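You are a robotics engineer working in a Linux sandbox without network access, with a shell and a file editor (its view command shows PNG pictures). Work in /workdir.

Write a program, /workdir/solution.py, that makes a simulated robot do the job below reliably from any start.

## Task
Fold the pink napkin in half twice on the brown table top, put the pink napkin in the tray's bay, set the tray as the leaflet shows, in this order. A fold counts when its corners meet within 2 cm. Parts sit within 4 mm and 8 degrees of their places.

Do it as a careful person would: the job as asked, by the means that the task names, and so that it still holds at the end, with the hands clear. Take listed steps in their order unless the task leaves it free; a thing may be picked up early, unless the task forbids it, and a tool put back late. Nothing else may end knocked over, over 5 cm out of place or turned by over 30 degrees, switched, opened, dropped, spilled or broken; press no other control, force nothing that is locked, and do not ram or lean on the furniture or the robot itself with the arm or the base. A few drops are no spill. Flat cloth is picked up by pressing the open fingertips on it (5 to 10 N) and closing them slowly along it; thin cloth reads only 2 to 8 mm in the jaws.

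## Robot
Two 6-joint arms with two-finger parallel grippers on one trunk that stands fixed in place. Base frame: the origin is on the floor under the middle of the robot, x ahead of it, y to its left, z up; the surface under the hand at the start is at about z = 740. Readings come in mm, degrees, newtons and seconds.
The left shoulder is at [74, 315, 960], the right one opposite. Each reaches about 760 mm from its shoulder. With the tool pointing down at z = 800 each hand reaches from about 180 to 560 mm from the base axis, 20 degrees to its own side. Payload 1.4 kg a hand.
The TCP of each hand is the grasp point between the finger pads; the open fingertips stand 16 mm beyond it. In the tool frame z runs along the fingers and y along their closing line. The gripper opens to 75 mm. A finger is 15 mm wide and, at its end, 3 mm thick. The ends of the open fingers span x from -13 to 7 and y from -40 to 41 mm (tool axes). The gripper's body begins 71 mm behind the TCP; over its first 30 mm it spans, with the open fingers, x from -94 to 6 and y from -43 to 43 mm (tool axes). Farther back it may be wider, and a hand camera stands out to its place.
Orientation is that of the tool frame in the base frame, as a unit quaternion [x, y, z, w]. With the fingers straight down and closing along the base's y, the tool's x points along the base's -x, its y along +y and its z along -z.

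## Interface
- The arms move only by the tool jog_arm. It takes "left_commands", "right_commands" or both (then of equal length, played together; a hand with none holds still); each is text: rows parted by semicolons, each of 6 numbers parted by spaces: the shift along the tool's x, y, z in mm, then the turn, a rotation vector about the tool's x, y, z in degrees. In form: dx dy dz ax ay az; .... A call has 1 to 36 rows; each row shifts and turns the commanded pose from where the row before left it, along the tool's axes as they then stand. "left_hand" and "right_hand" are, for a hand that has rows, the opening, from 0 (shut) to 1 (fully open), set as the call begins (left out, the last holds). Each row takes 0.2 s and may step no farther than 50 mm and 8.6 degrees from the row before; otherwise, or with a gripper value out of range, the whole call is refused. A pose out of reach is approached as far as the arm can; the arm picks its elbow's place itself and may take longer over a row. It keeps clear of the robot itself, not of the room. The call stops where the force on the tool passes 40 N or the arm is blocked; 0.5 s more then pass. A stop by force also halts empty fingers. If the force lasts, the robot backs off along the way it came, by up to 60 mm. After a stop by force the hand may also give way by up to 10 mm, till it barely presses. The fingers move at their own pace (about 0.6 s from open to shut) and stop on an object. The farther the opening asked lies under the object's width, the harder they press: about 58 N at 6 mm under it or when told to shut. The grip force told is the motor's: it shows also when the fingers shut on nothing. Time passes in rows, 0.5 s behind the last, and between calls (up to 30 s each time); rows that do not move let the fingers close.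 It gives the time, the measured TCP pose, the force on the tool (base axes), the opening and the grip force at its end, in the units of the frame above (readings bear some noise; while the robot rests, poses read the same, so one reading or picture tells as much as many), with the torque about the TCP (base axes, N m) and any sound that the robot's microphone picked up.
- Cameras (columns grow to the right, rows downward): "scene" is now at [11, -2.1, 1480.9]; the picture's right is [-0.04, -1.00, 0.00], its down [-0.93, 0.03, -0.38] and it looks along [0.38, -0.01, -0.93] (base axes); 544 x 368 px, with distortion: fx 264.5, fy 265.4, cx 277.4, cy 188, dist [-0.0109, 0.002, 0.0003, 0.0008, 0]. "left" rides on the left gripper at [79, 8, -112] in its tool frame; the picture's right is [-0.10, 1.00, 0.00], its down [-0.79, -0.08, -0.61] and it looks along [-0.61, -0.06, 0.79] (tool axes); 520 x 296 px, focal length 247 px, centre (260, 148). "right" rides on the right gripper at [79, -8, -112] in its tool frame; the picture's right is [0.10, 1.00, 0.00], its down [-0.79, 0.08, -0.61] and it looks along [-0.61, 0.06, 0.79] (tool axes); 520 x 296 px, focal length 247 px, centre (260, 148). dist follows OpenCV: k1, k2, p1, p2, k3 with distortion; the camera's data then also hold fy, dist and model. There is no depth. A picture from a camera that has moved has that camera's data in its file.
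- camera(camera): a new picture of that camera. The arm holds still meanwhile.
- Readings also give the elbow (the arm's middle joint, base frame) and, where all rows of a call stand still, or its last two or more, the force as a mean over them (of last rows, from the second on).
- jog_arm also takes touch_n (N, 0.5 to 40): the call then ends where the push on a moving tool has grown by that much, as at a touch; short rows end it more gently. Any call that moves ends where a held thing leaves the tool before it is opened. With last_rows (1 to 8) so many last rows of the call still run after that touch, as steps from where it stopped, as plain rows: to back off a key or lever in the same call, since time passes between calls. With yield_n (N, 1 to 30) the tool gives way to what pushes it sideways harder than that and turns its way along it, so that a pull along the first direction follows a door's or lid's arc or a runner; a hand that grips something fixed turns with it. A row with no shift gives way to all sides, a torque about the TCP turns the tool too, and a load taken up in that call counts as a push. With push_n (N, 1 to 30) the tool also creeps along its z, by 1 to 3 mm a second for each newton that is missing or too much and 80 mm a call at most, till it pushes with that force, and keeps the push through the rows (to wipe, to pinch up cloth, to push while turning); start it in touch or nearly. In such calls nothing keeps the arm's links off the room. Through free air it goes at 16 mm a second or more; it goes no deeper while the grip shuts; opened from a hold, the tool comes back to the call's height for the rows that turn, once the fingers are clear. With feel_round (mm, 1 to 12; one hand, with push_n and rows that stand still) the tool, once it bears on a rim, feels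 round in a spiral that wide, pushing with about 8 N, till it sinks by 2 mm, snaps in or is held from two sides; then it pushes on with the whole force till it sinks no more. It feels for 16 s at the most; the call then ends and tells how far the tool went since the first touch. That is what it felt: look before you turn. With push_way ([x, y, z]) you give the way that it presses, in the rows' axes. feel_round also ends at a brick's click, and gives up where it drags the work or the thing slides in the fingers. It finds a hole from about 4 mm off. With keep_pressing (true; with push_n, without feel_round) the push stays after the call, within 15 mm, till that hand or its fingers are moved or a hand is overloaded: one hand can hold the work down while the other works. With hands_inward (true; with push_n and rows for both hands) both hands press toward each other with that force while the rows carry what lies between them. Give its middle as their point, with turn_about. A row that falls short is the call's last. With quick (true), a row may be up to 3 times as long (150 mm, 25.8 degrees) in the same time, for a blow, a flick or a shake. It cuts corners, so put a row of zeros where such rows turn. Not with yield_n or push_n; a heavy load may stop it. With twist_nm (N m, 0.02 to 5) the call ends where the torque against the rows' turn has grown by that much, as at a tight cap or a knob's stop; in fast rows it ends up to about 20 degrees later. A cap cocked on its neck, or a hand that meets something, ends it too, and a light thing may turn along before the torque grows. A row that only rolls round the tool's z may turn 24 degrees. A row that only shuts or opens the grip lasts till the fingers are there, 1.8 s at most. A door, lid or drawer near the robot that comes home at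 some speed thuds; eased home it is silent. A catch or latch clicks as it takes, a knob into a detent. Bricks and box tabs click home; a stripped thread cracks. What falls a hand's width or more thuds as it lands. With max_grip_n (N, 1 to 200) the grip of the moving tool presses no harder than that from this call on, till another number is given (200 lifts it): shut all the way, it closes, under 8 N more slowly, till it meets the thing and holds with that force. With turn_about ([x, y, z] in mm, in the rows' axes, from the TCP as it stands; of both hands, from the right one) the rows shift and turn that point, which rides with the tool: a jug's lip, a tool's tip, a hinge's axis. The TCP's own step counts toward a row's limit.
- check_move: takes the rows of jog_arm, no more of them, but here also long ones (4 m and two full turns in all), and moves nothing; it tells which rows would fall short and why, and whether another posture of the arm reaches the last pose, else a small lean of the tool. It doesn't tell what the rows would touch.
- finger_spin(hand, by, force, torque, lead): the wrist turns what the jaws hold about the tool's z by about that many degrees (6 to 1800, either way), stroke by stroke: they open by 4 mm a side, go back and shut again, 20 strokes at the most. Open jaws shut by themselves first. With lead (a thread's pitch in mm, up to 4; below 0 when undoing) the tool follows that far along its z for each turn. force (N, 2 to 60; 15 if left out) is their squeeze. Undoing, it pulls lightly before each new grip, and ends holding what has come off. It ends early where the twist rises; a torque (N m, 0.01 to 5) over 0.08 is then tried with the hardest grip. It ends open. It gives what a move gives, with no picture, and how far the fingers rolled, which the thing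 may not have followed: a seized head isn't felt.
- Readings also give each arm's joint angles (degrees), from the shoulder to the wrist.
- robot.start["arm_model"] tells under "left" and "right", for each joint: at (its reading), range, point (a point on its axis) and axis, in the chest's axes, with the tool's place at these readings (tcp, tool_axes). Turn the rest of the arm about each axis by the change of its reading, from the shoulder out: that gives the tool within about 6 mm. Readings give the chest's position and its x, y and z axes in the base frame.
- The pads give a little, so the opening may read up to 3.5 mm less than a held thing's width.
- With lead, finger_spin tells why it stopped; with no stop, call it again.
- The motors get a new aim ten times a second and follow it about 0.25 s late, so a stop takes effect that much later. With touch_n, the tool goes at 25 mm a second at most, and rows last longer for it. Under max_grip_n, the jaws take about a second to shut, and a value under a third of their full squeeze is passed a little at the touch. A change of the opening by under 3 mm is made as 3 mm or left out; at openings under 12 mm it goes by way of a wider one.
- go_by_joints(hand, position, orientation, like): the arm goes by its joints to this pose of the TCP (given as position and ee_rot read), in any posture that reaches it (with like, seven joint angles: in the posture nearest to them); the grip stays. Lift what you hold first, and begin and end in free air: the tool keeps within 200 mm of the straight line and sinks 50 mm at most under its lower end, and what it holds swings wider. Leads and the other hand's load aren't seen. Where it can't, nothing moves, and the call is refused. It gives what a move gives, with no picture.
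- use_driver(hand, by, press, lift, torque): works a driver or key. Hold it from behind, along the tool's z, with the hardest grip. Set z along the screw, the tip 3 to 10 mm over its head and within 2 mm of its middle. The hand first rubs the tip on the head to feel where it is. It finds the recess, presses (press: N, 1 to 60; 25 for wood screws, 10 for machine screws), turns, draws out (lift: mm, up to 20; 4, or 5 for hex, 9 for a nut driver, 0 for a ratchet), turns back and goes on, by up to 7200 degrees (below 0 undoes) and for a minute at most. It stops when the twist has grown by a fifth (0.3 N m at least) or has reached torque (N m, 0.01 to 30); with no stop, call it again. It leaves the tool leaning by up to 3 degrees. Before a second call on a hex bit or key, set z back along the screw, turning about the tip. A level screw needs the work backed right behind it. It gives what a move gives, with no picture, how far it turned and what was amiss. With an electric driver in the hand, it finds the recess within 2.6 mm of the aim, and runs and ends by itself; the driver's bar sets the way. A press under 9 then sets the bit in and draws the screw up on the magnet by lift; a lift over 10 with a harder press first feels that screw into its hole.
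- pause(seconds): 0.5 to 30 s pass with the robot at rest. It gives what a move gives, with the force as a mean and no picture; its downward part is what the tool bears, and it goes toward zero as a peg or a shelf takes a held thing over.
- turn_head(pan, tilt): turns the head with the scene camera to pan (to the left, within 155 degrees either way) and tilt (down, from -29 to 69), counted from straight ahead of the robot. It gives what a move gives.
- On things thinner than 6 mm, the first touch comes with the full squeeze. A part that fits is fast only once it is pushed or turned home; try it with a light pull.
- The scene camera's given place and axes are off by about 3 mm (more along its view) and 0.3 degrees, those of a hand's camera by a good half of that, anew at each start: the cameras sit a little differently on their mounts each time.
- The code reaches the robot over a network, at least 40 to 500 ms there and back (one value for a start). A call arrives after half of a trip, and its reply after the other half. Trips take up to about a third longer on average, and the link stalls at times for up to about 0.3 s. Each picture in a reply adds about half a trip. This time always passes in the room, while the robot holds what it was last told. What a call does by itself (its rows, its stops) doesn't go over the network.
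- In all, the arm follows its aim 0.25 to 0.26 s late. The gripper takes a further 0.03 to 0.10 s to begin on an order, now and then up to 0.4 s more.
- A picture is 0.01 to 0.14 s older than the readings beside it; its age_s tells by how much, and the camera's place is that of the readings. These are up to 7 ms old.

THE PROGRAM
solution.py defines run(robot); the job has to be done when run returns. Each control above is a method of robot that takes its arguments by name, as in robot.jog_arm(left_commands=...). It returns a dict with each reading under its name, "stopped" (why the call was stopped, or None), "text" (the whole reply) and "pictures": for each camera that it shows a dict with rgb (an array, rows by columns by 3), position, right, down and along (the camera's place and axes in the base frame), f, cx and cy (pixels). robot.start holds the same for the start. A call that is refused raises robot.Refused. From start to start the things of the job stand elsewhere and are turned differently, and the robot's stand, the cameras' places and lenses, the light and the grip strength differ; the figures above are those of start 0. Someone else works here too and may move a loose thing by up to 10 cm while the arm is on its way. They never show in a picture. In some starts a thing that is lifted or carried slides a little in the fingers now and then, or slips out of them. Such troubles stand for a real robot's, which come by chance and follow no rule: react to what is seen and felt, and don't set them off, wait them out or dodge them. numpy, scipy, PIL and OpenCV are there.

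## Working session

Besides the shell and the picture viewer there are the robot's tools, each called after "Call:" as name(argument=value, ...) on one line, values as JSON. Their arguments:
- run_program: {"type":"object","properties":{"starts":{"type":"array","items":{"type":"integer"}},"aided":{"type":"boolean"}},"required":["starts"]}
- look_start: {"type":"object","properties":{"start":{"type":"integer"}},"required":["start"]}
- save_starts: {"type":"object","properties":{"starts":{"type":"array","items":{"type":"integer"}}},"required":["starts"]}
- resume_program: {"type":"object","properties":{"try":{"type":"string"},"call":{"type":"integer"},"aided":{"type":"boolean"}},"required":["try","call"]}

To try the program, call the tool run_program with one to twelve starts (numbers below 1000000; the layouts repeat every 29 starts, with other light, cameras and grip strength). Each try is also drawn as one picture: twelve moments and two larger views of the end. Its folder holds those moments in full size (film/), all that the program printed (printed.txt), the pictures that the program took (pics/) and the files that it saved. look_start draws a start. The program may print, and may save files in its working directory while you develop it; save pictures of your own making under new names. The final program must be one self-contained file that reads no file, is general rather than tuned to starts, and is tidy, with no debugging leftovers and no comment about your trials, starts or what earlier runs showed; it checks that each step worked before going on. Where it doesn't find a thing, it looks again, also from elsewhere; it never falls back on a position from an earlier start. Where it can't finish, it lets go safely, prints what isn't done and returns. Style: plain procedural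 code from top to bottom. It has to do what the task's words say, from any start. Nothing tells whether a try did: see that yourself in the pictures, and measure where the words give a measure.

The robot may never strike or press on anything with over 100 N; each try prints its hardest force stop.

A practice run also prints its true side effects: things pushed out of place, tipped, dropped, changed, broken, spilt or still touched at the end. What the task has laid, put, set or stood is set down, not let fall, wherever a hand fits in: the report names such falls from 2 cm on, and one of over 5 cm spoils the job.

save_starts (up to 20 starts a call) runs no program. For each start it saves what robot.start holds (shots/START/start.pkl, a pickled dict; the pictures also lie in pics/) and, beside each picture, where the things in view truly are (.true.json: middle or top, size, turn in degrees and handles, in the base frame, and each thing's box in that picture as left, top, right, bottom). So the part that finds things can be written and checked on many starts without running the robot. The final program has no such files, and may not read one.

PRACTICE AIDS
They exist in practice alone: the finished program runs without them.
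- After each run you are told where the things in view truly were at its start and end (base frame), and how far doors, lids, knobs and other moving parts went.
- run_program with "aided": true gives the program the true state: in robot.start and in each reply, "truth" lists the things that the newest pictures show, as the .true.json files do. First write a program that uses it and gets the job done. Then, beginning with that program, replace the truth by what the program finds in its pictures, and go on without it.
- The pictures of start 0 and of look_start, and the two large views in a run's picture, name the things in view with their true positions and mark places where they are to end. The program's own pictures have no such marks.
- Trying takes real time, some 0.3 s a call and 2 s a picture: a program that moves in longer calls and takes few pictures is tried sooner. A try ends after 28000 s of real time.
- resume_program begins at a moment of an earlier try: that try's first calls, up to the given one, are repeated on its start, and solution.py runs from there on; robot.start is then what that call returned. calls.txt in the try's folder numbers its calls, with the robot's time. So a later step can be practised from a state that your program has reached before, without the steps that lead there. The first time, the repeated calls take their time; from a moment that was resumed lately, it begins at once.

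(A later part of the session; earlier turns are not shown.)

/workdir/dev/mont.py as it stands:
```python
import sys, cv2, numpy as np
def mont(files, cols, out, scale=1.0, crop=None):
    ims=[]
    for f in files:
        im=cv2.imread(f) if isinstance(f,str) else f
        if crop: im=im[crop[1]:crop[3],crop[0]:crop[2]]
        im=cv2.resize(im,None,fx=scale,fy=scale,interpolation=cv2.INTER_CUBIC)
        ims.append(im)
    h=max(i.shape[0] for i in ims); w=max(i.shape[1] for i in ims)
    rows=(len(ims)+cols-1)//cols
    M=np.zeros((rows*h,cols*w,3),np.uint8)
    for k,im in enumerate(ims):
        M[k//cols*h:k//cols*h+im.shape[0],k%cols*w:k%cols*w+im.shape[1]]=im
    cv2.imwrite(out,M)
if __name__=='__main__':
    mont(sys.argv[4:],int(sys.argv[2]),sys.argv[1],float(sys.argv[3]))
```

```bash
cd /workdir/dev; cat src/20_plan.py
```

```text
# ---------------------------------------------------------------- shapes and free space

# The round things as (height, radius) from the foot up.
PROFILE = {
    'flute': [(0, 19), (20, 19), (65, 22.5), (85, 22.5), (118, 20.5)],
    'sleeve': [(0, 30.3), (44, 30.3)],
    'bottle': [(0, 26), (100, 26), (135, 13), (170, 11.5), (184, 13)],
    'vase': [(0, 16), (50, 16), (72, 8), (84, 9)],
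    'rose': [(0, 2.7), (94, 2.7), (108, 17), (116, 15)],
    'block': [(0, 39), (43, 39)],
}
# A finger's sections as (z, least x, thickness) in the tool frame.
FINGER = np.array([(16, -9, 3), (4, -17, 4.5), (-8, -27, 7), (-20, -40, 11), (-32, -55, 16),
                   (-44, -74, 22), (-56, -88, 24), (-68, -88, 24)], float)
# Middles of the balls that make up the wrist, in the knuckle's frame.
KNUCKLE = np.array([(-37, 0, 0), (-37, 0, 45), (0, 0, 35), (0, 0, 60)], float)
# In the tray's frame, whose origin lies on the table under its middle.
TRAY_HALF, TRAY_WALL, TRAY_FLOOR = np.array([140.0, 132.0]), 20.0, 8.0
RAIL_FRONT, RAIL_TOP = 63.7, 28.0
HOLE_X = 101.9
HOLES = {'left flute': (102.0, 19.7), 'sleeve': (32.0, 30.7), 'vase': (-39.05, 16.73),
         'right flute': (-102.0, 19.7)}


def height_of(kind):
    return PROFILE[kind][-1][0]


def radius_at(kind, height):
    return np.interp(height, *np.transpose(PROFILE[kind]))


def finger_points(width, side):
    return np.array([(x, side * (width / 2 + out), z) for z, least, thick in FINGER
                     for x in np.linspace(least, 6, int((6 - least) / 16) + 2)
                     for out in (0, thick)])


def hand_balls(width):
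    """The gripper with its camera as balls (x, y, z, radius) in the tool frame."""
    balls = [(*point, 0) for side in (1, -1) for point in finger_points(width, side)]
    balls += [(x, y, -76, 14) for x in (-80, -56, -32, -8) for y in (-32, -11, 11, 32)]
    balls += [(-44, 0, z, 34) for z in (-105, -135)] + [(-44, 0, -166, 45)]
    balls += [(x, 0, -132, 9) for x in (0, 20, 40, 60)]
    balls += [(x, y, z, 11) for x, z in ((77, -127), (94, -114), (98, -120), (82, -133))
              for y in (-20, 0, 20)]
    return np.array(balls, float)


def load_balls(load):
    """What the hand holds as balls in the tool frame."""
    heights = np.linspace(0, height_of(load.kind), int(height_of(load.kind) / 20) + 2)
    points = [radius_at(load.kind, z) * level(angle) + z * UP
              for z in heights for angle in range(0, 360, 36)]
    return np.c_[carried(load.pose, np.array(points)), np.zeros(len(points))]


def gap_to_thing(thing, points):
    local = (points - place_of(thing.pose)) @ thing.pose[:3, :3]
    along = local[..., 2]
    radius = np.maximum(radius_at(thing.kind, along - 3), radius_at(thing.kind, along + 3))
    aside = np.hypot(local[..., 0], local[..., 1]) - radius
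    beyond = np.maximum(-along, along - height_of(thing.kind))
    return np.where((aside > 0) & (beyond > 0), np.hypot(aside, beyond), np.maximum(aside, beyond))


def gap_to_box(pose, low, high, points):
    local = (points - place_of(pose)) @ pose[:3, :3]
    return np.maximum(low - local, local - high).max(-1)


def gap_to_fittings(points):
    """Distance to the robot's base plate, the leaflet and the tray."""
    gaps = [gap_to_box(np.eye(4), [-200, -430, 850], [160, 430, 872], points),
            gap_to_box(WORLD.leaflet @ turn(Y, 36), [0, -215, -20], [200, 215, 335], points),
            gap_to_box(WORLD.tray, [*-TRAY_HALF, -9], [*TRAY_HALF, TRAY_WALL], points),
            gap_to_box(WORLD.tray, [RAIL_FRONT, -TRAY_HALF[1], -9], [*TRAY_HALF, RAIL_TOP], points)]
    return np.min(gaps, 0)


def body_points(hand, poses, width, load=None):
    """Middles and radii of the balls that make up hand, load and forearm at each pose."""
    balls = hand_balls(width)
    if load is not None:
        balls = np.vstack([balls, load_balls(load)])
    elbow, wrist, knuckle, _ = chain(hand, joints_for(hand, poses))
    forearm = np.stack([place_of(wrist + share * (elbow - wrist)) for share in (0, 0.2, 0.4, 0.7)], -2)
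    links = [carried(poses, balls[:, :3]), forearm, carried(knuckle, KNUCKLE)]
    return np.concatenate(links, -2), np.r_[balls[:, 3], np.full(4 + len(KNUCKLE), 43)]


def gap_between(first, second):
    """The least distance between two sets of balls."""
    (points, radii), (others, other_radii) = ((p[..., r > 0, :], r[r > 0]) for p, r in (first, second))
    spans = norm(points[..., :, None, :] - others[..., None, :, :], axis=-1)
    return (spans - radii[:, None] - other_radii).min((-1, -2))


def clearance(hand, poses, width=JAWS, load=None, but=(), table=0.0, fittings=0.0, other=None):
    """Room around the arm at each pose. The table and the fittings count as that much farther.

    The other hand stands where it is, or at the poses given.
    """
    points, radii = body_points(hand, poses, width, load)
    gaps = [points[..., 2] - TABLE + table, gap_to_fittings(points) + fittings]
    gaps += [gap_to_thing(thing, points) for thing in WORLD.things
             if not any(thing is one for one in but)]
    room = (np.min(gaps, 0) - radii).min(-1)
    elbow = place_of(chain(hand, joints_for(hand, poses))[0])
    upper_arm = root(hand) + np.array([[0, -60], [0, 0], [0.2, 0], [0.4, 0], [0.6, 0]]) @ np.stack([elbow - root(hand), 0 * elbow + UP], -2)
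    room = np.minimum(room, gap_between((points[..., :-8, :], radii[:-8]), (upper_arm, np.full(5, 58))))
    other = tool(OTHER[hand]) if other is None else other
    if norm(place_of(poses) - place_of(other), axis=-1).min(initial=999) < 500:
        room = np.minimum(room, gap_between((points, radii), body_points(OTHER[hand], other, width)))
    return np.where(leeway(hand, poses) > 2, room, -99)


def route(hand, goal, room):
    """The shortest way, keeping low with a load, that leaves this much room."""
    arm, start = ARM[hand], tool(hand)
    ends = place_of(np.array([start, goal]))
    end_room = clearance(hand, np.array([start, goal]), arm.width, arm.load, table=12)
    rng = np.random.default_rng(len(WORLD.things))
    ways = [(0, [start, goal])]
    for spread in rng.uniform(0, 1, 1500):
        top = ends[:, 2].min() + rng.uniform(0, 300) * spread ** 0.5
        way = [start]
        for share, pose in zip((0, 0.5, 1), (start, line(start, goal, count=2)[0], goal)):
            point = place_of(pose) + rng.normal(0, (130 if share == 0.5 else 35) * spread, 3)
            point[2] = max(top, place_of(pose)[2])
            if arm.load is None and share != 0.5:
                pose = pose @ turn(Y, rng.normal(0, 25 * spread)) @ turn(Z, rng.normal(0, 25 * spread))
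            way.append(shift(point - place_of(pose)) @ pose)
        way.append(goal)
        length = norm(np.diff(place_of(np.array(way)), axis=0), axis=1).sum()
        ways.append((length + 150 * spread + (4 * (top - ends[:, 2].min()) if arm.load else 0), way))
    for _, way in sorted(ways, key=lambda entry: entry[0]):
        if leeway(hand, np.array(way[1:])).min() < 2:
            continue
        path = lines(way, 16)
        from_ends = norm(place_of(path)[:, None] - ends, axis=-1)
        need = np.minimum(room, (np.maximum(end_room, -8) - 2 + 0.12 * from_ends).min(1))
        if all((clearance(hand, path[k::4], arm.width, arm.load, table=12) >= need[k::4]).all()
               for k in range(min(4, len(path)))):
            return way
    return None


def travel(hand, goal, within=None, rooms=(25, 15, 8), **options):
    """Go to a pose around all that stands on the table."""
    for room in rooms:
        way = route(hand, goal, room)
        if way:
            if not follow({hand: lines(way, 20 if ARM[hand].load else 32)}, **options):
                return False
            if within:
                settle({hand: goal}, within)
            return True
    return False


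def parking_pose(hand):
    return tool_pose([230, 480 * SIDE[hand], 1020], 45 * SIDE[hand], 20)


def park(hand):
    """Take the hand up and out of the head camera's view."""
    if norm(place_of(tool(hand) - parking_pose(hand))) > 30:
        if not travel(hand, parking_pose(hand)):
            raise GiveUp('the %s hand finds no way up from the table' % hand)
        renew_aim(hand)


def rise_from_start():
    """Before anything is known: straight up, then aside, high above the table."""
    ways = {}
    for hand in SIDE:
        start = tool(hand)
        high = tool_pose([*place_of(start)[:2], 1025], bearing(hand, place_of(start)) / 2, 20)
        ways[hand] = lines([start, high, parking_pose(hand)])
    follow(ways, left_hand=1.0, right_hand=1.0)
    for hand in SIDE:
        renew_aim(hand)
```

```bash
cd /workdir/dev; cat src/40_napkin.py; cat x25.py
```

```text
# ---------------------------------------------------------------- the napkin

NAPKIN = 324.0
PINCH_WIDTH = 50.0
# Where the hands take the strip, from the right end of its crease: (across, along).
CREASE_HOLD, CORNER_HOLD = np.array([16.0, 36, 0]), np.array([126.0, 20, 0])


def flat_pose(point, yaw):
    return shift([point[0], point[1], TABLE]) @ turn(Z, yaw)


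def napkin_outline():
    view = look('scene')
    return on_plane(view, napkin_edge(view), TABLE + 2)


def edge_at(points, axis, way, low=-999, high=999):
    """Where an outline ends along an axis, going this way, between two values of the other axis."""
    reach = way * points[(points[:, 1 - axis] > low) & (points[:, 1 - axis] < high), axis]
    return way * np.median(reach[reach > np.percentile(reach, 97) - 14]) if len(reach) > 3 else np.nan


def napkin_frame(outline):
    """The level pose in the middle of the near edge, with the napkin's depth and width."""
    frame = flat_pose(outline.mean(0), (cv2.minAreaRect(outline[:, :2].astype(np.float32))[2] + 45) % 90 - 45)
    for _ in range(2):
        local = carried(inv(frame), outline)
        right, left = (edge_at(local, Y, way) for way in (-1, 1))
        inner = (right + left) / 2
        nears = edge_at(local, X, -1, right, inner), edge_at(local, X, -1, inner, left)
        skew = np.degrees(2 * (nears[0] - nears[1]) / (left - right))
        frame = frame @ shift([np.mean(nears), inner, 0]) @ turn(Z, skew)
    return frame, edge_at(carried(inv(frame), outline), X, 1), left - right


def tip_pose(point, yaw, pitch):
    """The tool pose whose fingertips touch down at this point."""
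    pose = tool_pose(point, yaw, pitch)
    lean = (UP @ pose[..., :3, :3])[..., :1]
    return pose @ shift(np.array([1.5, 0, 0]) - FINGERTIP + np.clip(lean / 0.1, -1, 1) * [7.5, 0, 0])


def leaning(pose, toward, angle):
    """The pose with the hand leant over toward a heading, about its fingertips."""
    tip = shift(place_of(pose @ shift(FINGERTIP))) @ turn(Z, toward)
    return tip @ turn(Y, angle) @ inv(tip) @ pose


def eased(hand, path):
    """The path with the hand leant toward its shoulder wherever the joints need that."""
    tilts, back = np.arange(0, 56, 4), bearing(hand, place_of(path)) + 180
    slack = np.minimum(leeway(hand, leaning(path, back, tilts[:, None])), 8)
    need = gaussian_filter1d(maximum_filter1d(tilts[slack.argmax(0)], 7).astype(float), 1.3)
    return leaning(path, back, need)


def room_for_both(paths, width=12):
    return min(clearance(hand, paths[hand][::2], width, table=20, other=paths[OTHER[hand]][::2]).min()
               for hand in SIDE)


def room_on_table(frame, low, high):
    """How far a patch keeps from the table's front edge and from all that stands on the table."""
    points = carried(frame, np.array(list(product(*np.linspace(low, high, 12).T, [8]))))
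    gaps = [points[:, 0] - WORLD.table_front, gap_to_fittings(points)]
    return np.min(gaps + [gap_to_thing(thing, points) for thing in WORLD.things])


def approach(hand, pose, width, height=25):
    open_to(hand, width)
    if not travel(hand, raised(pose, height), within=1.5):
        raise GiveUp('the %s hand finds no way to the napkin' % hand)


def lift_off(hands, height=22):
    for hand in hands:
        ARM[hand].push = np.zeros(3)
    follow({hand: line(tool(hand), raised(tool(hand), height), count=5) for hand in hands}, free=False)
    for hand in hands:
        renew_aim(hand)


def pinch(grips, force=7):
    """Press the open fingertips on the cloth and close them along it."""
    follow({hand: line(tool(hand), raised(grip, 8), count=4) for hand, grip in grips.items()})
    follow({hand: line(raised(grip, 8), raised(grip, -2), count=4) for hand, grip in grips.items()}, free=False)
    for hand in grips:
        ARM[hand].push = -force * UP
    follow({hand: [raised(grip, -2)] for hand, grip in grips.items()}, free=False)
    jog({hand: np.zeros((14, 6)) for hand in grips}, push_n=force, **{hand + '_hand': 0.0 for hand in grips})
    lift_off(grips, 12)


def holds_cloth(hand):
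    return 1.0 < ARM[hand].width < 14


def lay_paths(start, end, width, hang, way, lean, pitches):
    """Paths that lift the napkin by a line across it and lay it down again, this line leading."""
    paths = {}
    for (hand, side), pitch in zip(SIDE.items(), pitches):
        grip = tip_pose([0, side * (width / 2 - 11), 1], -90 * side, pitch)
        held = leaning(shift([0, 2 * side, 0]) @ grip, 180, lean)
        keys = [start @ raised(grip, 12), start @ shift([(way > 0) * 80, 0, hang + 15]) @ held,
                end @ shift([-way * (hang + 25), 0, hang + 12]) @ held, end @ raised(held, 7)]
        counts = int(hang / 12), 10, int(hang / 9) + 8
        paths[hand] = np.concatenate([[start @ grip]] + [line(*leg, count=count) for *leg, count
                                                         in zip(keys, keys[1:], counts)])
        paths[hand][1:] = eased(hand, paths[hand][1:])
    return paths


def plan_lay(start, ends, width, hang, way, leans):
    """The paths to the first of these ends that leave the hands room."""
    choices = []
    for hand, side in SIDE.items():
        pitches = np.array([0, 10, 20, 30])
        grips = start @ tip_pose(np.tile([0, side * (width / 2 - 11), 1.0], (4, 1)), -90 * side, pitches)
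        room = clearance(hand, grips, PINCH_WIDTH, table=20, other=parking_pose(OTHER[hand]))
        choices.append(pitches[(room > 7) & (leeway(hand, grips) > 6)])
    for end, pitches, lean in product(ends[:12], sorted(product(*choices), key=sum), leans):
        paths = lay_paths(start, end, width, hang, way, lean, pitches)
        if room_for_both(paths) > 7:
            dbg('lay', pose_step(end)[[0, 1, 5]], pitches, lean)  # DEV
            return paths
    return None


def lift_and_lay(paths, draw_off):
    for hand, path in paths.items():
        approach(hand, path[0], PINCH_WIDTH)
    pinch({hand: path[0] for hand, path in paths.items()})
    r4('pinched')  # DEV
    follow({hand: path[1:] for hand, path in paths.items()})
    r4('laid')  # DEV
    jog({hand: np.zeros((3, 6)) for hand in SIDE}, left_hand=16 / JAWS, right_hand=16 / JAWS)
    follow({hand: lines([path[-1], shift(draw_off) @ path[-1], shift(draw_off + 45 * UP) @ path[-1]], 8)
            for hand, path in paths.items()})
    for hand in SIDE:
        park(hand)
    r4('free')  # DEV


def places_to_lay(near, goal_x, low, high, rate):
    """Level poses about the napkin's place whose patch has room, the best rated first."""
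    ends = [flat_pose([goal_x + x, near[1, 3] + y], heading(WORLD.tray[:3, 0]))
            for x, y in product(range(-60, 121, 20), range(-12, 37, 8))]
    rooms = np.array([room_on_table(end, low, high) for end in ends])
    rated = [(rate(end) + min(room, 20), end) for end, room in zip(ends, rooms) if room > 4]
    return [end for _, end in sorted(rated, key=lambda entry: -entry[0])]


def turn_napkin_over():
    """Its corners nest best when the folds are made from its other side."""
    near, _, width = napkin_frame(napkin_outline())
    row = NAPKIN / 6
    hang = NAPKIN - row - PINCH_WIDTH / 2
    ends = places_to_lay(near, max(WORLD.table_front + 30, 245) + hang + 25, (-hang - 30, -width / 2),
                         (5, width / 2), lambda end: -0.2 * abs(end[0, 3] - 520))
    paths = plan_lay(near @ shift([row, 0, 0]), ends, width, hang, 1, (0, 15))
    lift_and_lay(paths, np.zeros(3))


def first_fold():
    near, depth, width = napkin_frame(napkin_outline())
    dbg('flat', pose_step(near)[[0, 1, 5]], depth, width)  # DEV
    hang = (NAPKIN - PINCH_WIDTH) / 2
    ends = places_to_lay(near, 370, (-14, -width / 2), (NAPKIN / 2, width / 2),
                         lambda end: min(hold_room(end @ shift([-10, -width / 2, 0])), 14) - 0.05 * abs(end[0, 3] - 370))
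    paths = plan_lay(near @ shift([NAPKIN / 2, 0, 0]), ends, width, hang, -1, (30, 15))
    lift_and_lay(paths, -30 * paths['left'][-1][:3, 1] * 0 + np.array([-30, 0, 3]))


def scoop_pose(point, yaw, lean, width, swing=0):
    """The hand on its side, with its lower fingertip at this point."""
    pose = tool_pose(point, yaw, lean, 90) @ turn(Y, swing) @ shift([1.5, width / 2, -16])
    return raised(pose, point[2] - carried(pose, finger_points(width, -1))[:, 2].min())


def hold_poses(strip):
    """Where the left hand scoops the crease, and where the right one goes under the end and stops."""
    return (strip @ scoop_pose(CREASE_HOLD, YN, LN, 30),
            strip @ scoop_pose([ENTER, CORNER_HOLD[1] + NLEFT * 0.7, 0], 102, 40, 50, -15),
            strip @ scoop_pose(CORNER_HOLD, 102, 40, 50, -15))


def hold_room(strip):
    crease, entry, corner = hold_poses(strip)
    left = np.array([shift(-30 * strip[:3, 0]) @ crease, crease])
    right = np.array([shift(-30 * strip[:3, 1] + 8 * UP) @ entry, corner])
    return min(clearance(hand, poses, 40, table=20, other=parking_pose(OTHER[hand])).min()
               for hand, poses in zip(SIDE, (left, right)))


def feel_table(hand, pose):
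    """Touch down at a pose on the table. Gives how much higher the table seems there."""
    follow({hand: line(tool(hand), raised(pose, -10), count=8)}, free=False)
    return carried(tool(hand), finger_points(ARM[hand].width, -1))[:, 2].min() - TABLE


def slide_to(hand, goal):
    """Slide a fingertip along the table, making up for what friction holds it back."""
    follow({hand: line(tool(hand), goal, 5)}, free=False)
    aim = goal
    for _ in range(3):
        miss = np.minimum(place_of(goal - tool(hand)), [99, 99, 0])
        if norm(miss) > 2:
            aim = shift(0.7 * miss) @ aim
            follow({hand: [aim]}, free=False)


def clamp(hand, pose, width):
    """Bring the upper finger down on what lies on the lower one."""
    end = pose @ shift([0, 6 - width / 2, 0])
    follow({hand: line(pose, end, count=3)}, free=False, **{hand + '_hand': 12 / JAWS})
    open_to(hand, 0, 4)
    return holds_cloth(hand)


def scoop(hand, pose, width, run_up):
    """Slide the lower finger under a crease and take it."""
    start = shift(-run_up) @ pose
    approach(hand, start, width, 18)
    pose = raised(pose, feel_table(hand, start))
    slide_to(hand, pose)
    return clamp(hand, raised(pose, 3), width)


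def take_strip_end():
    """The left hand lifts the crease, so that the right one gets under both layers of the end."""
    outline = napkin_outline()
    near, _, width = napkin_frame(outline)
    local = carried(inv(near), outline)
    end = edge_at(local, Y, -1, 40, 140)
    strip = near @ shift([edge_at(local, X, -1, end + 15, end + 60) - 4, end, 0])
    across, along = strip[:3, 0], strip[:3, 1]
    crease, entry, corner = hold_poses(strip)
    dbg('strip', pose_step(strip)[[0, 1, 5]], 'A', carried(inv(strip), C()[1:3]).ravel(), 'room', hold_room(strip))  # DEV
    assert scoop('left', crease, 30, 30 * across)
    r4('crease')  # DEV
    held = tool('left')
    glide('left', shift(LIFT * UP + NLEFT * along + NFAR * across) @ leaning(held, heading(along), TILT), 8)
    start = shift(-32 * along + 8 * UP) @ entry
    approach('right', start, 50)
    follow({'right': lines([tool('right'), start, raised(entry, 3)], 7)})
    look('right')  # DEV
    height = feel_table('right', entry) + 2
    glide('right', raised(entry, height), 6)
    r4('in')  # DEV
    follow({'right': line(tool('right'), raised(corner, height), count=16),
            'left': line(tool('left'), raised(held, 4), count=16)})
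    look('right')  # DEV
    assert clamp('right', raised(corner, height), 50)
    r4('corner')  # DEV
    return strip


def fingertips(hand):
    return place_of(tool(hand) @ shift(FINGERTIP - [1.5, 0, 0]))


def carry_paths(strip, goals):
    """Arcs over the strip's middle. The left hand rolls, as when turning a page."""
    angles = np.linspace(0, np.pi, 37)[1:]
    shares, paths = 0.35 * (1 - np.cos(angles)) + 0.3 * angles / np.pi, {}
    for hand, goal in goals.items():
        start = fingertips(hand)
        height = ARC * norm(goal - start) / 2 - 20
        points = start + np.outer(shares, goal - start) + np.outer(height * np.sin(angles), UP)
        yaw = heading(strip[:3, 0])
        if hand == 'left':
            turned = np.clip((angles / np.pi - 0.05) / 0.8, 0, 1)
            poses = tool_pose(points, yaw + YN + (YEND - YN) * turned, LN + 15 * np.sin(angles), 90 + (ROLL - 90) * turned)
        else:
            poses = tool_pose(points, yaw + 102, 40 - 25 * shares, 90) @ turn(Y, -15)
        paths[hand] = eased(hand, poses @ shift([1.5, 0, 0] - FINGERTIP))
    return paths


def second_fold(strip):
    across, along = strip[:3, 0], strip[:3, 1]
    pull = -PULL * along + 35 * UP
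    follow({hand: lines([tool(hand), raised(tool(hand), 25), shift(pull) @ tool(hand)], 7) for hand in SIDE})
    r4('pulled')  # DEV
    look('scene')
    end = carried(inv(strip), C()[[0, 3]]).mean(0)
    dbg('end', end, 'tips', carried(inv(strip), np.array([fingertips(h) for h in SIDE])).ravel())  # DEV
    side = end[0] - NAPKIN / 2
    goals = carried(strip, np.array([[side + CREASE_HOLD[0], end[1] - CREASE_HOLD[1] - NSHORT, 26],
                                     [side + CORNER_HOLD[0] + 5, end[1] - CORNER_HOLD[1] - FSHORT, 12]]))
    paths = carry_paths(strip, dict(zip(SIDE, goals)))
    dbg('carry room', room_for_both(paths, 2))  # DEV
    follow({hand: path[:20] for hand, path in paths.items()})
    look('left');r4('apex')  # DEV
    follow({hand: path[20:] for hand, path in paths.items()})
    look('left');look('right');r4('landed')  # DEV
    jog({hand: np.zeros((3, 6)) for hand in SIDE}, left_hand=14 / JAWS, right_hand=14 / JAWS)
    ways = {'left': [-32 * across + 8 * UP, -36 * across + 50 * UP], 'right': [SWEEP * along + 14 * UP, SWEEP * along + 55 * UP]}
    follow({hand: lines([path[-1]] + [shift(by) @ path[-1] for by in ways[hand]], 6) for hand, path in paths.items()})
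    r4('open')  # DEV
    for hand in SIDE:
        park(hand)
    r4('folded')  # DEV
YN,LN,ENTER,LIFT,NLEFT,NFAR,TILT,ARC,YEND,ROLL,PULL,NSHORT,FSHORT,SWEEP=-20,40,55,42,12,10,30,0.85,-12,-75,50,4,6,15
def body(robot):
    restore();truth_world();WORLD.table_front=WORLD.tray[0,3]-180
    if START<1: turn_napkin_over();checkpoint('flip')
    if START<2: first_fold();checkpoint('fold1')
    if START<3: WORLD.strip=take_strip_end();checkpoint('held')
    second_fold(WORLD.strip);checkpoint('fold2');look('scene');peek('right',C().mean(0)-[80,80,0],0,10,0,240,20)
```

```bash
cd /workdir/dev; cat src/30_vision.py src/34_find.py
```

```text
# ---------------------------------------------------------------- pictures

def camera_pose(view, errors):
    return true_pose(view.camera, view.joints, errors) @ shift(errors[9:]) @ view.mount


def project(view, points, pose=None):
    local = carried(inv(view.pose if pose is None else pose), points.reshape(-1, 3))
    flat = local[:, :2] / np.maximum(local[:, 2:], 1)
    flat = flat * (1 + view.bulge * np.minimum((flat ** 2).sum(1, keepdims=True), 3))
    return (flat * view.focal + view.centre).reshape(points.shape[:-1] + (2,))


def on_plane(view, pixels, height, pose=None):
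    """Where the rays of these pixels meet a level plane."""
    pose = view.pose if pose is None else pose
    flat = (pixels - view.centre) / view.focal
    flat = flat / (1 + view.bulge * (flat ** 2).sum(-1, keepdims=True))
    rays = flat @ pose[:3, :2].T + pose[:3, 2]
    return place_of(pose) + rays * (height - pose[2, 3]) / np.minimum(rays[..., 2:], -0.02)


def sample(image, pixels, outside=0.0):
    grid = pixels.reshape(-1, pixels.shape[-2], 2).astype(np.float32)
    values = cv2.remap(image.astype(np.float32), grid, None, cv2.INTER_LINEAR,
                       borderMode=cv2.BORDER_CONSTANT, borderValue=(outside,) * 4)
    return values.reshape(pixels.shape[:-1] + image.shape[2:])


def covered(view, point_sets, grow=0):
    """The mask of the convex hulls of these point sets."""
    mask = np.zeros(view.rgb.shape[:2], np.uint8)
    for points in point_sets:
        pixels = np.clip(project(view, points), -3000, 3000).round().astype(np.int32)
        cv2.fillConvexPoly(mask, cv2.convexHull(pixels), 1)
    return cv2.dilate(mask, np.ones((2 * grow + 1,) * 2, np.uint8)) > 0


def look(camera):
    """A picture with its camera's true pose and a mask of what the own fingers hide."""
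    raw = WORLD.robot.camera(camera=camera)['pictures'][camera]
    pose = shift(raw['position'])
    pose[:3, :3] = np.transpose([raw['right'], raw['down'], raw['along']])
    view = Record(camera=camera, rgb=np.asarray(raw['rgb'], np.float32), pose=pose,
                  focal=np.array([raw['f'], raw.get('fy', raw['f'])]),
                  centre=np.array([raw['cx'], raw['cy']]), bulge=raw.get('dist', [0])[0])
    view.hidden = np.zeros(view.rgb.shape[:2], bool)
    if camera in ARM:
        arm = ARM[camera]
        view.joints, view.mount = arm.joints, inv(chain(camera, arm.joints)[-1]) @ pose
        view.pose = camera_pose(view, arm.errors)
        fingers = [finger_points(arm.width, side) for side in (1, -1)]
        pieces = [points[abs(points[:, 2] - z) < 7] for points in fingers for z in FINGER[1:, 0] + 6]
        pieces.append(np.array(list(product((-88, 8), (-50, 50), (-62, -90)))))
        view.hidden = covered(view, [carried(tool(camera), points) for points in pieces], 7)
    return view


def find_edges(view, image, pixels, normals, reach, blocked=None):
    """Along each normal, where the image rises most steeply, and by how much a pixel."""
    steps = np.arange(-reach - 0.5, reach + 0.51, 0.25)
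    spots = pixels[:, None] + steps[:, None] * normals[:, None]
    values = sample(image, spots)
    slopes = values[:, 4:] - values[:, :-4]
    best = slopes.argmax(1)
    good = sample(view.hidden if blocked is None else blocked, spots, 1.0).max(1) == 0
    good &= (best > 0) & (best < slopes.shape[1] - 1)
    return pixels + steps[2:-2][best, None] * normals, slopes.max(1) * good


def tints(view, blur=0.8):
    """Log ratios of red to green and of blue to green, and the log brightness."""
    logs = np.log(cv2.GaussianBlur(view.rgb, (0, 0), blur) + 4)
    return np.dstack([logs[..., 0] - logs[..., 1], logs[..., 2] - logs[..., 1], logs.mean(-1)])


# ---------------------------------------------------------------- the napkin's outline

def napkin_mask(view):
    red, blue, _ = np.moveaxis(tints(view), -1, 0)
    pink = (red + blue > 0.11) & (blue > -0.1) & (red > 0.1) & (red < 0.6) & ~view.hidden
    pink = cv2.morphologyEx(pink.astype(np.uint8), cv2.MORPH_OPEN, np.ones((3, 3)))
    count, labels, stats, _ = cv2.connectedComponentsWithStats(pink, connectivity=4)
    sizes = stats[1:, cv2.CC_STAT_AREA]
    return np.isin(labels, 1 + np.flatnonzero(sizes > max(150, 0.08 * sizes.max(initial=0))))


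def napkin_edge(view):
    """Pixels along the napkin's outline, in order."""
    mask = napkin_mask(view)
    contours = cv2.findContours(mask.astype(np.uint8), cv2.RETR_EXTERNAL, cv2.CHAIN_APPROX_NONE)[0]
    if not contours:
        return np.zeros((0, 2))
    pixels = np.vstack(contours)[:, 0].astype(float)
    rise = np.gradient(cv2.GaussianBlur(mask.astype(np.float32), (0, 0), 2))
    inward = unit(sample(np.dstack(rise[::-1]), pixels))
    image = cv2.GaussianBlur(view.rgb[..., 0] + view.rgb[..., 2], (0, 0), 0.7)
    pixels, steep = find_edges(view, image, pixels, inward, 3)
    return pixels[steep > 0.35 * np.percentile(steep, 80) + 3]


# ---------------------------------------------------------------- calibration

def outline_field(outline):
    """A function that gives the signed distance of points from a closed outline."""
    middle = outline.mean(0)[:2]
    mask = np.zeros((1400, 1400), np.uint8)
    cv2.fillPoly(mask, [((outline[:, :2] - middle) * 32 + 700 * 16).round().astype(np.int32)], 1, shift=4)
    field = cv2.distanceTransform(1 - mask, cv2.DIST_L2, 0) - cv2.distanceTransform(mask, cv2.DIST_L2, 0)
    field = cv2.GaussianBlur(field.astype(float) / 2, (0, 0), 4)
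    return lambda points: map_coordinates(
        field, ((points[:, :2] - middle) * 2 + 700).T[::-1], order=1, mode='nearest')


def fit_errors(hand, views, outline):
    """Fit the arm's errors so that its views of the napkin agree with the head camera's.

    The head camera's outline is coarse, so it may swell as a whole and at each of some knots.
    """
    field, middle, knots = outline_field(outline), outline.mean(0), np.arange(0, 360, 12)
    spread = np.r_[np.full(6, 3.0), 6, 6, 4, np.full(3, 1.7), 2.0, np.full(len(knots), 0.8)]

    def misses(guess):
        gaps = []
        for view in views:
            points = on_plane(view, view.edge, TABLE + 1.5, camera_pose(view, guess[:12]))
            swell = guess[12] + np.interp(heading(points - middle), knots, guess[13:], period=360)
            sharpness = 100 * (view.pose[2, 3] - TABLE) / ((points - place_of(view.pose)) ** 2).sum(1)
            gaps.append((field(points) - swell) * sharpness)
        return np.r_[np.concatenate(gaps), 0.4 * guess / spread]

    guess = np.zeros(len(spread))
    for scale in (10, 3, 1, 0.3):
        guess = least_squares(lambda g: soften(misses(g), scale, len(spread)), guess,
                              x_scale=spread, ftol=1e-3, max_nfev=25).x
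    return guess[:12], 3 * np.median(abs(misses(guess)[:-len(spread)]))


def soften(misses, scale, priors=0):
    """Residuals whose squares give a Cauchy loss; the last ones, the priors, stay as they are."""
    soft = np.sign(misses) * scale * np.sqrt(np.log1p((misses / scale) ** 2))
    return np.where(np.arange(len(misses)) < len(misses) - priors, soft, misses)


def peek(hand, target, yaw=0, pitch=5, roll=0, distance=360, room=45):
    """A picture that has the target between the fingertips, from about this side."""
    tries = np.array(list(product((0, -20, 20, -45, 45), (0, 10, 20, 30, 45, -10), (0, 50, 100, 160, -40))))
    back = CAMERA + (distance + tries[:, 2:]) * unit(np.array([-0.52, 0, 0.85]))
    poses = tool_pose(target, bearing(hand, target) + yaw + tries[:, 0], pitch + tries[:, 1], roll) @ shift(-back)
    cost = abs(tries) @ [1, 1, 0.2]
    usable = (clearance(hand, poses) > room) & (leeway(hand, poses) > 7)
    for pose in poses[usable][cost[usable].argsort()][:3]:
        if travel(hand, pose, rooms=(room, 0.7 * room)):
            return look(hand)
    return None


def calibrate(hand, outline):
    """Find the arm's errors from pictures of the flat napkin."""
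    middle, views = (outline.max(0) + outline.min(0)) / 2, []
    for side in ((0, 5, 0), (45, 25, 0), (0, 35, 0), (-45, 25, 0), (0, 15, -60), (0, -15, 0), (0, 15, 60)):
        view = peek(hand, middle, *side)
        if view:
            view.edge = napkin_edge(view)[::3]
            views += [view] * (len(view.edge) > 40)
    if len(views) < 4:
        return False
    ARM[hand].errors, miss = fit_errors(hand, views, outline)
    dbg('cal', hand, len(views), ARM[hand].errors, 'miss %.2f' % miss)  # DEV
    return miss < 1.5


# ---------------------------------------------------------------- table, leaflet and tray

def cells(low, high, size):
    """The middles of a grid on the table, indexed by x and y."""
    x, y = np.meshgrid(*(np.arange(a, b + 0.01, size) for a, b in zip(low, high)), indexing='ij')
    return np.dstack([x, y, np.full_like(x, TABLE)])


def match_shape(view, image, height, shape, yaws):
    """The level pose at which the image is highest within a shape and lowest around it."""
    grid, patch = cells((100, -750), (1060, 750), 4), cells((-280, -280), (280, 280), 4)
    photo = sample(image, project(view, grid + height * UP), float(np.median(image)))
    found = []
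    for yaw in yaws:
        inside, outside = shape(*np.moveaxis(carried(turn(Z, -yaw), patch)[..., :2], -1, 0))
        score = cv2.filter2D(photo, -1, inside / inside.sum() - outside / outside.sum())
        score = score[40:-40, 40:-100]
        found.append((score.max(), yaw, grid[40:-40, 40:-100].reshape(-1, 3)[score.argmax()]))
    score, yaw, point = max(found, key=lambda entry: entry[0])
    return shift(point) @ turn(Z, yaw), score


def leaflet_shape(x, y):
    """The white foot of the leaflet, whose frame lies in the middle of its front edge."""
    inside = (x > 0) & (x < 70) & (abs(y) < 205) & ((x < 20) | (abs(y) > 170))
    return inside, ((x < 0) & (x > -20) & (abs(y) < 210)) | ((x > 0) & (x < 70) & (abs(abs(y) - 255) < 25))


def tray_shape(x, y):
    beyond = np.maximum(abs(x) - TRAY_HALF[0], abs(y) - TRAY_HALF[1])
    hole = np.any([np.hypot(x - HOLE_X, y - at) < radius for at, radius in HOLES.values()], 0)
    return (beyond < 0) & ((beyond > -30) | (x > RAIL_FRONT)) & ~hole, ((beyond > 8) & (beyond < 32)) | hole


def rail_edges():
    """Points on the edges of the rail's top in the tray's frame, and the way into the wood."""
    around, across, along = level(np.arange(0, 360, 7.5)), np.linspace(-125, 125, 50), np.linspace(70, 135, 16)
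    edges = [([HOLE_X, at, 0] + radius * around, around) for at, radius in HOLES.values()]
    edges += [(np.c_[0 * across + x, across, 0 * across], [way, 0, 0])
              for x, way in ((RAIL_FRONT, 1), (TRAY_HALF[0], -1))]
    edges += [(np.c_[along, 0 * along + side * TRAY_HALF[1], 0 * along], [0, -side, 0]) for side in (1, -1)]
    return (np.vstack([points for points, _ in edges]) + RAIL_TOP * UP,
            np.vstack([np.broadcast_to(way, points.shape) for points, way in edges]))


def picture_normals(view, points, ways, tangents):
    """Unit vectors in the picture across an edge, toward the side that ways points to."""
    pixels = project(view, points)
    across = unit(project(view, points + 0.3 * tangents) - pixels)[..., ::-1] * [1, -1]
    return across * np.sign((across * (project(view, points + 0.3 * ways) - pixels)).sum(-1, keepdims=True))


def fit_tray(view, pose, blocked=None):
    """Refine the tray's pose by the edges of its rail. Also gives how many edge points agree."""
    points, ways = rail_edges()
    image = cv2.GaussianBlur(100 * np.log(view.rgb[..., :2].mean(-1) + 10), (0, 0), 0.7)
    spread, change = np.array([8, 8, 3, 0.7, 0.7, 3]), np.zeros(6)
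    pivot = shift([HOLE_X, 0, RAIL_TOP])
    scale = view.focal[0] / norm(place_of(pose @ pivot) - place_of(view.pose))

    def moved(step):
        return pose @ pivot @ step_pose(step) @ inv(pivot)

    for reach in np.maximum(np.array([10, 7, 4, 2.5, 1.5]) * scale, 1.5):
        now = moved(change)
        spots, inward = carried(now, points), ways @ now[:3, :3].T
        normals = picture_normals(view, spots, inward, np.cross(inward, UP))
        found, steep = find_edges(view, image, project(view, spots), normals, reach, blocked)
        good = steep > 2.5

        def misses(step):
            return ((project(view, carried(moved(step), points)) - found) * normals).sum(1)[good]

        change = least_squares(lambda step: soften(np.r_[misses(step), step / spread], reach / 5, 6), change).x
    return moved(change), int((abs(misses(change)) < 0.6).sum())


def levelled(pose):
    return shift([*place_of(pose)[:2], TABLE]) @ turn(Z, heading(pose[:3, 0]))


def find_fittings(view):
    """Table, leaflet and tray in a picture of the head camera."""
    red, blue, bright = np.moveaxis(tints(view), -1, 0)
    grid = cells((150, -400), (450, 400), 4)
    warmth = np.median(np.minimum(sample(red, project(view, grid)), 0.25), 1)
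    WORLD.table_front = grid[2 + (warmth[4:] - warmth[:-4]).argmax(), 0, 0]
    WORLD.leaflet, white = match_shape(view, bright - 2 * abs(red), 0, leaflet_shape, range(-24, 25, 3))
    yellow = np.maximum(red / 2 - blue, np.median((red / 2 - blue)[80:180, 140:400]))
    tray, oak = match_shape(view, yellow + 0.1 * bright, 24, tray_shape, range(-24, 25, 3))
    tray, agree = fit_tray(view, tray)
    WORLD.tray = levelled(tray)
    dbg('fittings', WORLD.table_front, 'leaf', pose_step(WORLD.leaflet)[[0, 1, 5]], '%.2f' % white, 'tray', pose_step(WORLD.tray)[[0, 1, 5]], '%.2f' % oak, agree)  # DEV
    return agree > 100
```

```bash
cd /workdir/dev; cat devwrap.py off.py exp.sh see.sh build.sh t.py; ls ../runs | tail -20
```

```text
# ================= DEV
import pickle, time, copy, traceback
np.set_printoptions(precision=1,suppress=True,linewidth=170)
LOG=[];TRUTH={}
class Proxy:
    def __init__(s,r):
        s.r=r;s.start=r.start;s.Refused=r.Refused;s.n=0;s.note('start',{},dict(r.start))
    def note(s,name,kw,r):
        r={k:v for k,v in r.items()}
        if 'clock' in r: s.last=r
        for t in r.get('truth') or []:
            k=t['name'].split()[-1];c=t.get('centre',t.get('top'))
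            if k=='flute':
                ks=[q for q in ('flute','flute2') if q in TRUTH]
                d=[norm(np.subtract(TRUTH[q]['centre'],c)) for q in ks]
                k=ks[int(np.argmin(d))] if d and (min(d)<60 or len(d)==2) else ('flute2' if d else 'flute')
            TRUTH[k]=t
        LOG.append((name,kw,r,copy.deepcopy(ARM)))
    def __getattr__(s,name):
        def f(**kw):
            s.n+=1
            try: r=getattr(s.r,name)(**kw)
            except s.Refused as e:
                s.n-=1;LOG.append((name,kw,{'refused':str(e)},None));dbg('REFUSED',name,str(e)[:150]);raise
            s.note(name,kw,r)
            if r.get('stopped'): dbg('STOPPED',r['stopped'],{k:v for k,v in kw.items() if 'comm' not in k})
            return r
        return f
DBG=[]
def dbg(*a):
    DBG.append('#%d t%.0f '%(WORLD.robot.n,WORLD.robot.last['clock'])+' '.join(('%.1f'%x if isinstance(x,float) else str(x)) for x in a))
def checkpoint(tag):
    w={k:v for k,v in vars(WORLD).items() if k!='robot'}
    pickle.dump((WORLD.robot.n,ARM,w,TRUTH),open('ck_%s.pkl'%tag,'wb'));dbg('CHECKPOINT',tag)
def truth_world():
    WORLD.things=[]
    for k,t in TRUTH.items():
        kind=k.rstrip('2');c=np.array(t.get('centre',t.get('top')))
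        if kind in PROFILE:
            WORLD.things.append(Record(kind=kind,pose=shift(c)@turn(Z,t['yaw'])@turn(Y,t['tilt'])@shift([0,0,-height_of(kind)/2])))
        if kind=='tray': WORLD.tray=shift([*c[:2],TABLE])@turn(Z,t['yaw']+90)
        if kind=='leaflet': WORLD.leaflet=shift([*c[:2],TABLE])@turn(Z,t['yaw']+90)@shift([-96,0,0])
_run=globals().get('run')
def run(robot):
    WORLD.robot=Proxy(robot)
    try: (globals().get('body') or _run)(WORLD.robot)
    except Exception: print(traceback.format_exc()[-900:])
    finally:
        pickle.dump(LOG,open('log.pkl','wb'));open('dbg.txt','w').write('\n'.join(DBG)+'\n')
LAYOUT={(603,378):0,(278,215):1,(583,229):2,(562,297):3,(503,307):4,(424,164):5,(528,261):6,(493,328):7,(749,272):8,(621,155):9,(356,279):10,(326,409):11,(502,239):12,(342,347):13,(661,153):14,(300,249):15,(758,259):16,(437,183):17,(525,255):18,(363,192):19,(657,259):20,(432,391):21,(733,363):22,(296,235):23,(618,318):24,(591,390):25,(444,197):26,(335,436):27,(672,304):28}
def layout():
    c=TRUTH['bottle']['centre'][:2];return LAYOUT[min(LAYOUT,key=lambda k:norm(np.subtract(k,c)))]
def nap(tag=''):
    t=TRUTH['napkin'];c=np.array(t['own_corners']);dbg(tag,'NAP',c.astype(int).tolist(),'top',t['top_z'],'open',t['lies_open']);return c
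def prologue(robot,survey=True):
    start_arms(robot.start)
    rise_from_start()
    take_readings(robot.turn_head(pan=0,tilt=60))
    v=look('scene');truth_world();find_fittings(v)
    outline=on_plane(v,napkin_edge(v),TABLE+1.5)
    calibrate('left',outline)
    ty=WORLD.tray[1,3];tx=WORLD.tray[0,3]
    for tg,p in (([tx-80,ty+680,780],-10),([tx+170,ty+680,780],0)):
        if survey: peek('left',np.array(tg),0,p,0,400)
    park('left')
    calibrate('right',outline)
    park('right')
    checkpoint('cal')
def restore():
    import base64
    st=WORLD.robot.start;cks=[pickle.loads(base64.b64decode(c)) for c in CK]
    n,arm,w,t=min(cks,key=lambda c:sum(norm(place_of(chain(h,c[1][h].joints)[-1])-st[h+'_position']) for h in SIDE) if 'left_position' in st else 0)
    for a in arm.values():
        if not hasattr(a,'push'): a.push=np.zeros(3)
    ARM.update(arm);vars(WORLD).update(w);TRUTH.update(t);WORLD.robot.n=n
def gaps(tag=''):
    T=nap(tag);d=norm(T[:,None,:2]-T[None,:,:2],axis=-1);dbg('GAPS',d[np.triu_indices(4,1)].round())
def C(): return np.array(TRUTH['napkin']['own_corners'])
def r4(tag):
    c=C();r=c-c[0];d=norm(c[:,None]-c[None],axis=-1)
    s=('c3',r[3].astype(int),'c1',r[1].astype(int),'c2-c1',(c[2]-c[1]).astype(int)) if d.max()>100 else ('x',r[:,0].astype(int),'y',r[:,1].astype(int),'z',r[:,2].astype(int),'MAX',d.max())
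    dbg(tag,'c0',c[0].astype(int),*s,'top',TRUTH['napkin']['top_z']-740,[ARM[h].width for h in SIDE])
import sys; sys.path.insert(0,'/workdir/dev')
import lib as L, numpy as np, pickle, cv2, json, copy, time
from lib import *
from mont import mont
from lg import shot, get
np.set_printoptions(precision=1,suppress=True,linewidth=170)
L.dbg=lambda *a: print(*[('%.1f'%x if isinstance(x,float) else x) for x in a])
class One:
    def __init__(s,r): s.r=r
    def camera(s,camera): return s.r
def load(run): return pickle.load(open(f'/workdir/runs/{run}/log.pkl','rb'))
def views(run,cam=None):
    o=[]
    for i,(name,kw,r,arm) in enumerate(load(run)):
        if name=='camera' and (cam is None or kw['camera']==cam):
            ARM.update(arm);WORLD.robot=One(r);v=look(kw['camera']);v.n=i;v.truth=r.get('truth');v.arm=arm;o.append(v)
    return o
def shotview(s,cam='scene'):
    d,th=shot(s);start_arms(d);WORLD.robot=One(d);return look(cam),th
def bgr(v,k=1): return cv2.resize(v.rgb[...,::-1].astype(np.uint8),None,fx=k,fy=k,interpolation=cv2.INTER_CUBIC)
def dots(im,px,k=1,c=(0,255,0),r=1):
    for p in np.reshape(px,(-1,2)):
        if abs(p).max()<5000: cv2.circle(im,tuple(((p+.5)*k-.5).round().astype(int).tolist()),r,c,-1)
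    return im
def world_from_shot(s):
    "truth world of a saved start; hands parked"
    d,th=shot(s);start_arms(d)
    for h in SIDE: ARM[h].joints=joints_for(h,parking_pose(h))
    WORLD.things=[];nap=None
    for t in th:
        kind=t['name'].split()[-1];c=np.array(t.get('centre',t.get('top')))
        if kind in PROFILE: WORLD.things.append(Record(kind=kind,pose=shift(c)@turn(Z,t['yaw'])@turn(Y,t['tilt'])@shift([0,0,-height_of(kind)/2])))
        if kind=='tray': WORLD.tray=shift([*c[:2],TABLE])@turn(Z,t['yaw']+90)
        if kind=='napkin': nap=np.array(t['own_corners'])
    lf=[t for t in th if t['name']=='leaflet']
    WORLD.leaflet=shift([*lf[0]['centre'][:2],TABLE])@turn(Z,lf[0]['yaw']+90)@shift([-96,0,0]) if lf else shift([nap[:,0].max()+25,nap[:,1].mean(),TABLE])
    WORLD.table_front=WORLD.tray[0,3]-180
    return nap
#!/bin/bash
# exp.sh "ck glob" script "python lines"
cd /workdir/dev; echo "$3" > params.py; CK="$1" ./build.sh dev $2 params.py
#!/bin/bash
# see.sh N cols scale count : dbg of the last N runs, montage of their last pictures
cd /workdir/runs; R=$(ls -d * | tail -$1); F=
for r in $R; do echo "== $r"; cat $r/dbg.txt; tail -5 $r/printed.txt | grep -v "^$"; [ -n "$4" ] && F="$F $(ls $r/pics/*.png | tail -$4)"; done
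[ -n "$4" ] && python3 ../dev/mont.py ../dev/m.png $2 $3 $F
exit 0
#!/bin/bash
# build.sh            -> final
# [CK="glob of checkpoints"] build.sh dev [exp]  -> with the logging wrapper (and an experiment)
cd /workdir/dev
cat src/*.py > lib.py
if [ "$1" = dev ]; then shift
  { cat lib.py; echo "CK=["; if [ -n "$CK" ]; then (cd ../runs; for f in $CK; do echo "'$(base64 -w0 $f)',"; done); fi; echo "]"; cat devwrap.py "$@"; } > ../solution.py
else grep -v '# DEV$' lib.py > ../solution.py; fi
python3 -m py_compile ../solution.py
from off import *
exec(open('x25.py').read().split('def body')[0],L.__dict__)
for s in range(29):
    nap=world_from_shot(s);WORLD.things=[t for t in WORLD.things if t.kind!='rose'];t0=time.time()
    o=np.concatenate([np.linspace(a,b,60) for a,b in zip(nap,np.roll(nap,-1,0))]);L.napkin_outline=lambda:o
    out=[];L.dbg=lambda *a: out.append(a[1:]);P=[]
    L.lift_and_lay=lambda p,d:P.append(p)
    turn_napkin_over()
    if P[0]:
        e=flat_pose(out[0][0],out[0][0][2]);nap=carried(e,np.array([[-270,162,0],[-270,-162,0],[0,-162,0],[0,162,0.]]));o=np.concatenate([np.linspace(a,b,60) for a,b in zip(nap,np.roll(nap,-1,0))])
        try: first_fold();e=flat_pose(out[2][0],out[2][0][2]);out.append(hold_room(e@shift([-10,-162,0])).round())
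        except TypeError: out.append('FAIL')
        del out[1]
    print(s,str(out).replace('array','').replace('np.int64','').replace('np.float64','').replace(' ',''),'%.1f'%(time.time()-t0))
034_start20
035_start21
036_start20
037_start21
038_start20
039_start21
040_start20
041_start21
042_start20
043_start20
044_start20
045_start20
046_start21
047_start20
048_start21
049_start21
050_start21
051_start21
052_start21
053_start21
```

```bash
cd /workdir/dev; ./exp.sh "013*/ck_cal.pkl 014*/ck_cal.pkl" "x25.py" "START=0"; ls -la ../solution.py; nproc
```

```text
-rw-r--r-- 1 agent agent 106189 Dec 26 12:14 ../solution.py
2
```

Call:
resume_program(try="013_start21", call=41, aided=true)

```text
start 21: the program ran to its end; ended at 317 s after 97 calls; force stops 0; side effects: none; picture: runs/054_start21/film.png
truly, at the start (base frame, mm): pink napkin middle [533.0, -9.0, 740.0], its own corners [[370.0, 162.0, 741.0], [365.0, -162.0, 741.0], [687.0, -172.0, 743.0], [693.0, 150.0, 741.0]], 100% lying open; brown table top top [690.0, 0.0, 740.0], turned -90.0 degrees; tray's bay top [465.0, -325.0, 748.0], turned -90.0 degrees; toasting flute middle [594.0, 264.0, 799.0], turned -78.0 degrees; copper bottle sleeve middle [510.0, 268.0, 762.0], turned -69.0 degrees; slim vase middle [505.0, 510.0, 782.0], turned -66.0 degrees; toasting flute middle [742.0, 350.0, 799.0], turned -63.0 degrees; small sparkling wine bottle middle [432.0, 391.0, 832.0], turned 82.0 degrees; silk rose middle [397.0, 270.0, 749.0], turned -180.0 degrees; rose block middle [510.0, 385.0, 761.0], turned -90.0 degrees; oak toast tray middle [500.0, -325.0, 754.0], turned -90.0 degrees
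truly, at the end (base frame, mm): pink napkin middle [382.0, -25.0, 748.0], its own corners [[504.0, 50.0, 744.0], [309.0, 6.0, 731.0], [431.0, 12.0, 744.0], [341.0, 12.0, 741.0]], 28% lying open; brown table top top [690.0, 0.0, 740.0], turned -90.0 degrees; toasting flute middle [594.0, 264.0, 799.0], turned -78.0 degrees; copper bottle sleeve middle [510.0, 268.0, 762.0], turned -69.0 degrees; slim vase middle [505.0, 510.0, 782.0], turned -66.0 degrees; toasting flute middle [742.0, 350.0, 799.0], turned -63.0 degrees; small sparkling wine bottle middle [432.0, 391.0, 832.0], turned 82.0 degrees; silk rose middle [397.0, 270.0, 749.0], turned -180.0 degrees; oak toast tray middle [501.0, -326.0, 754.0], turned -90.0 degrees; rose block middle [510.0, 385.0, 761.0], turned -90.0 degrees
```

```bash
cd /workdir/dev; ./see.sh 1 4 0.8 12
```

```text
== 054_start21
#42 t83 lay [620.   -9.2   0. ] (np.int64(0), np.int64(0)) 0
#55 t117 pinched c0 [397 161 741] c3 [279 -15   0] c1 [ -17 -322    0] c2-c1 [283 -15   2] top 25.0 [1.8, 2.3]
#57 t131 laid c0 [567 155 741] c3 [-174   -3    0] c1 [   9 -317    1] c2-c1 [-184   -9   -1] top 28.0 [1.8, 2.4]
#63 t149 free c0 [563 151 741] c3 [-170    1    0] c1 [   9 -315    1] c2-c1 [-180   -7   -1] top 22.0 [15.8, 16.4]
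#63 t149 CHECKPOINT flip
#64 t149 flat [392.  -16.4   1.1] 250.4 317.6
#64 t149 lay [370.   11.6   0. ] (np.int64(0), np.int64(0)) 30
#87 t194 pinched c0 [549 152 744] c3 [-154  -10   -3] c1 [   9 -315   -1] c2-c1 [-144  -16   -2] top 18.0 [0.0, 2.3]
#89 t205 laid c0 [575  90 749] c3 [-166  -31   -8] c1 [-197 -233   28] c2-c1 [ 90 -76 -16] top 37.0 [0.0, 2.2]
#95 t229 free c0 [576  90 748] c3 [-167  -31   -7] c1 [-207 -228   17] c2-c1 [ 99 -81  -4] top 29.0 [16.0, 16.2]
#95 t229 CHECKPOINT fold1
#96 t229 strip [ 346.6 -170.7  -17.2] A [ 11.7  37.8  25.  130.3 -10.3  21. ] room -4.3
#105 t251 crease c0 [577  90 747] c3 [-168  -31   -6] c1 [-199 -218    4] c2-c1 [ 94 -91  10] top 27.0 [1.9, 16.2]
#114 t270 in c0 [577  90 747] c3 [-168  -31   -6] c1 [-152 -196   37] c2-c1 [  39 -109  -22] top 61.0 [1.9, 50.2]
#118 t282 corner c0 [577  90 748] c3 [-168  -32   -7] c1 [-168 -198   27] c2-c1 [ 81 -91   2] top 39.0 [1.9, 2.0]
#118 t282 CHECKPOINT held
#119 t285 pulled c0 [530  63 750] c3 [-157  -55   -9] c1 [-130 -213   40] c2-c1 [  82 -105   17] top 67.0 [1.9, 1.7]
#120 t285 end [ 39.3 228.    5.5] tips [ 23.3 -17.5  53.6 138.3 -27.1  41.4]
#120 t285 carry room -20.3
#122 t290 apex c0 [525  48 744] c3 [-165  -36   -3] c1 [-202  -84   63] c2-c1 [123 -66  74] top 141.0 [1.9, 1.7]
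#123 t293 SHORT ["left hand out of reach, approached as far as the arm can: row 7 (row 7: the arm would meet the robot's body; short by 7.0 mm and 2.0 degrees)"]
#127 t294 landed c0 [504  50 744] c3 [-163  -38   -3] c1 [-204  -75   44] c2-c1 [136  -9  65] top 113.0 [1.9, 1.7]
#129 t297 SHORT ["left hand out of reach, approached as far as the arm can: row 1 (row 1: the arm would meet the robot's body; short by 21.0 mm and 6.0 degrees)"]
#131 t299 open c0 [504  50 744] c3 [-163  -38   -3] c1 [-195  -44  -13] c2-c1 [122   6  13] top 30.0 [13.9, 13.7]
#135 t312 folded c0 [504  50 744] c3 [-163  -38   -3] c1 [-195  -44  -13] c2-c1 [122   6  13] top 30.0 [13.9, 13.7]
#135 t312 CHECKPOINT fold2
```

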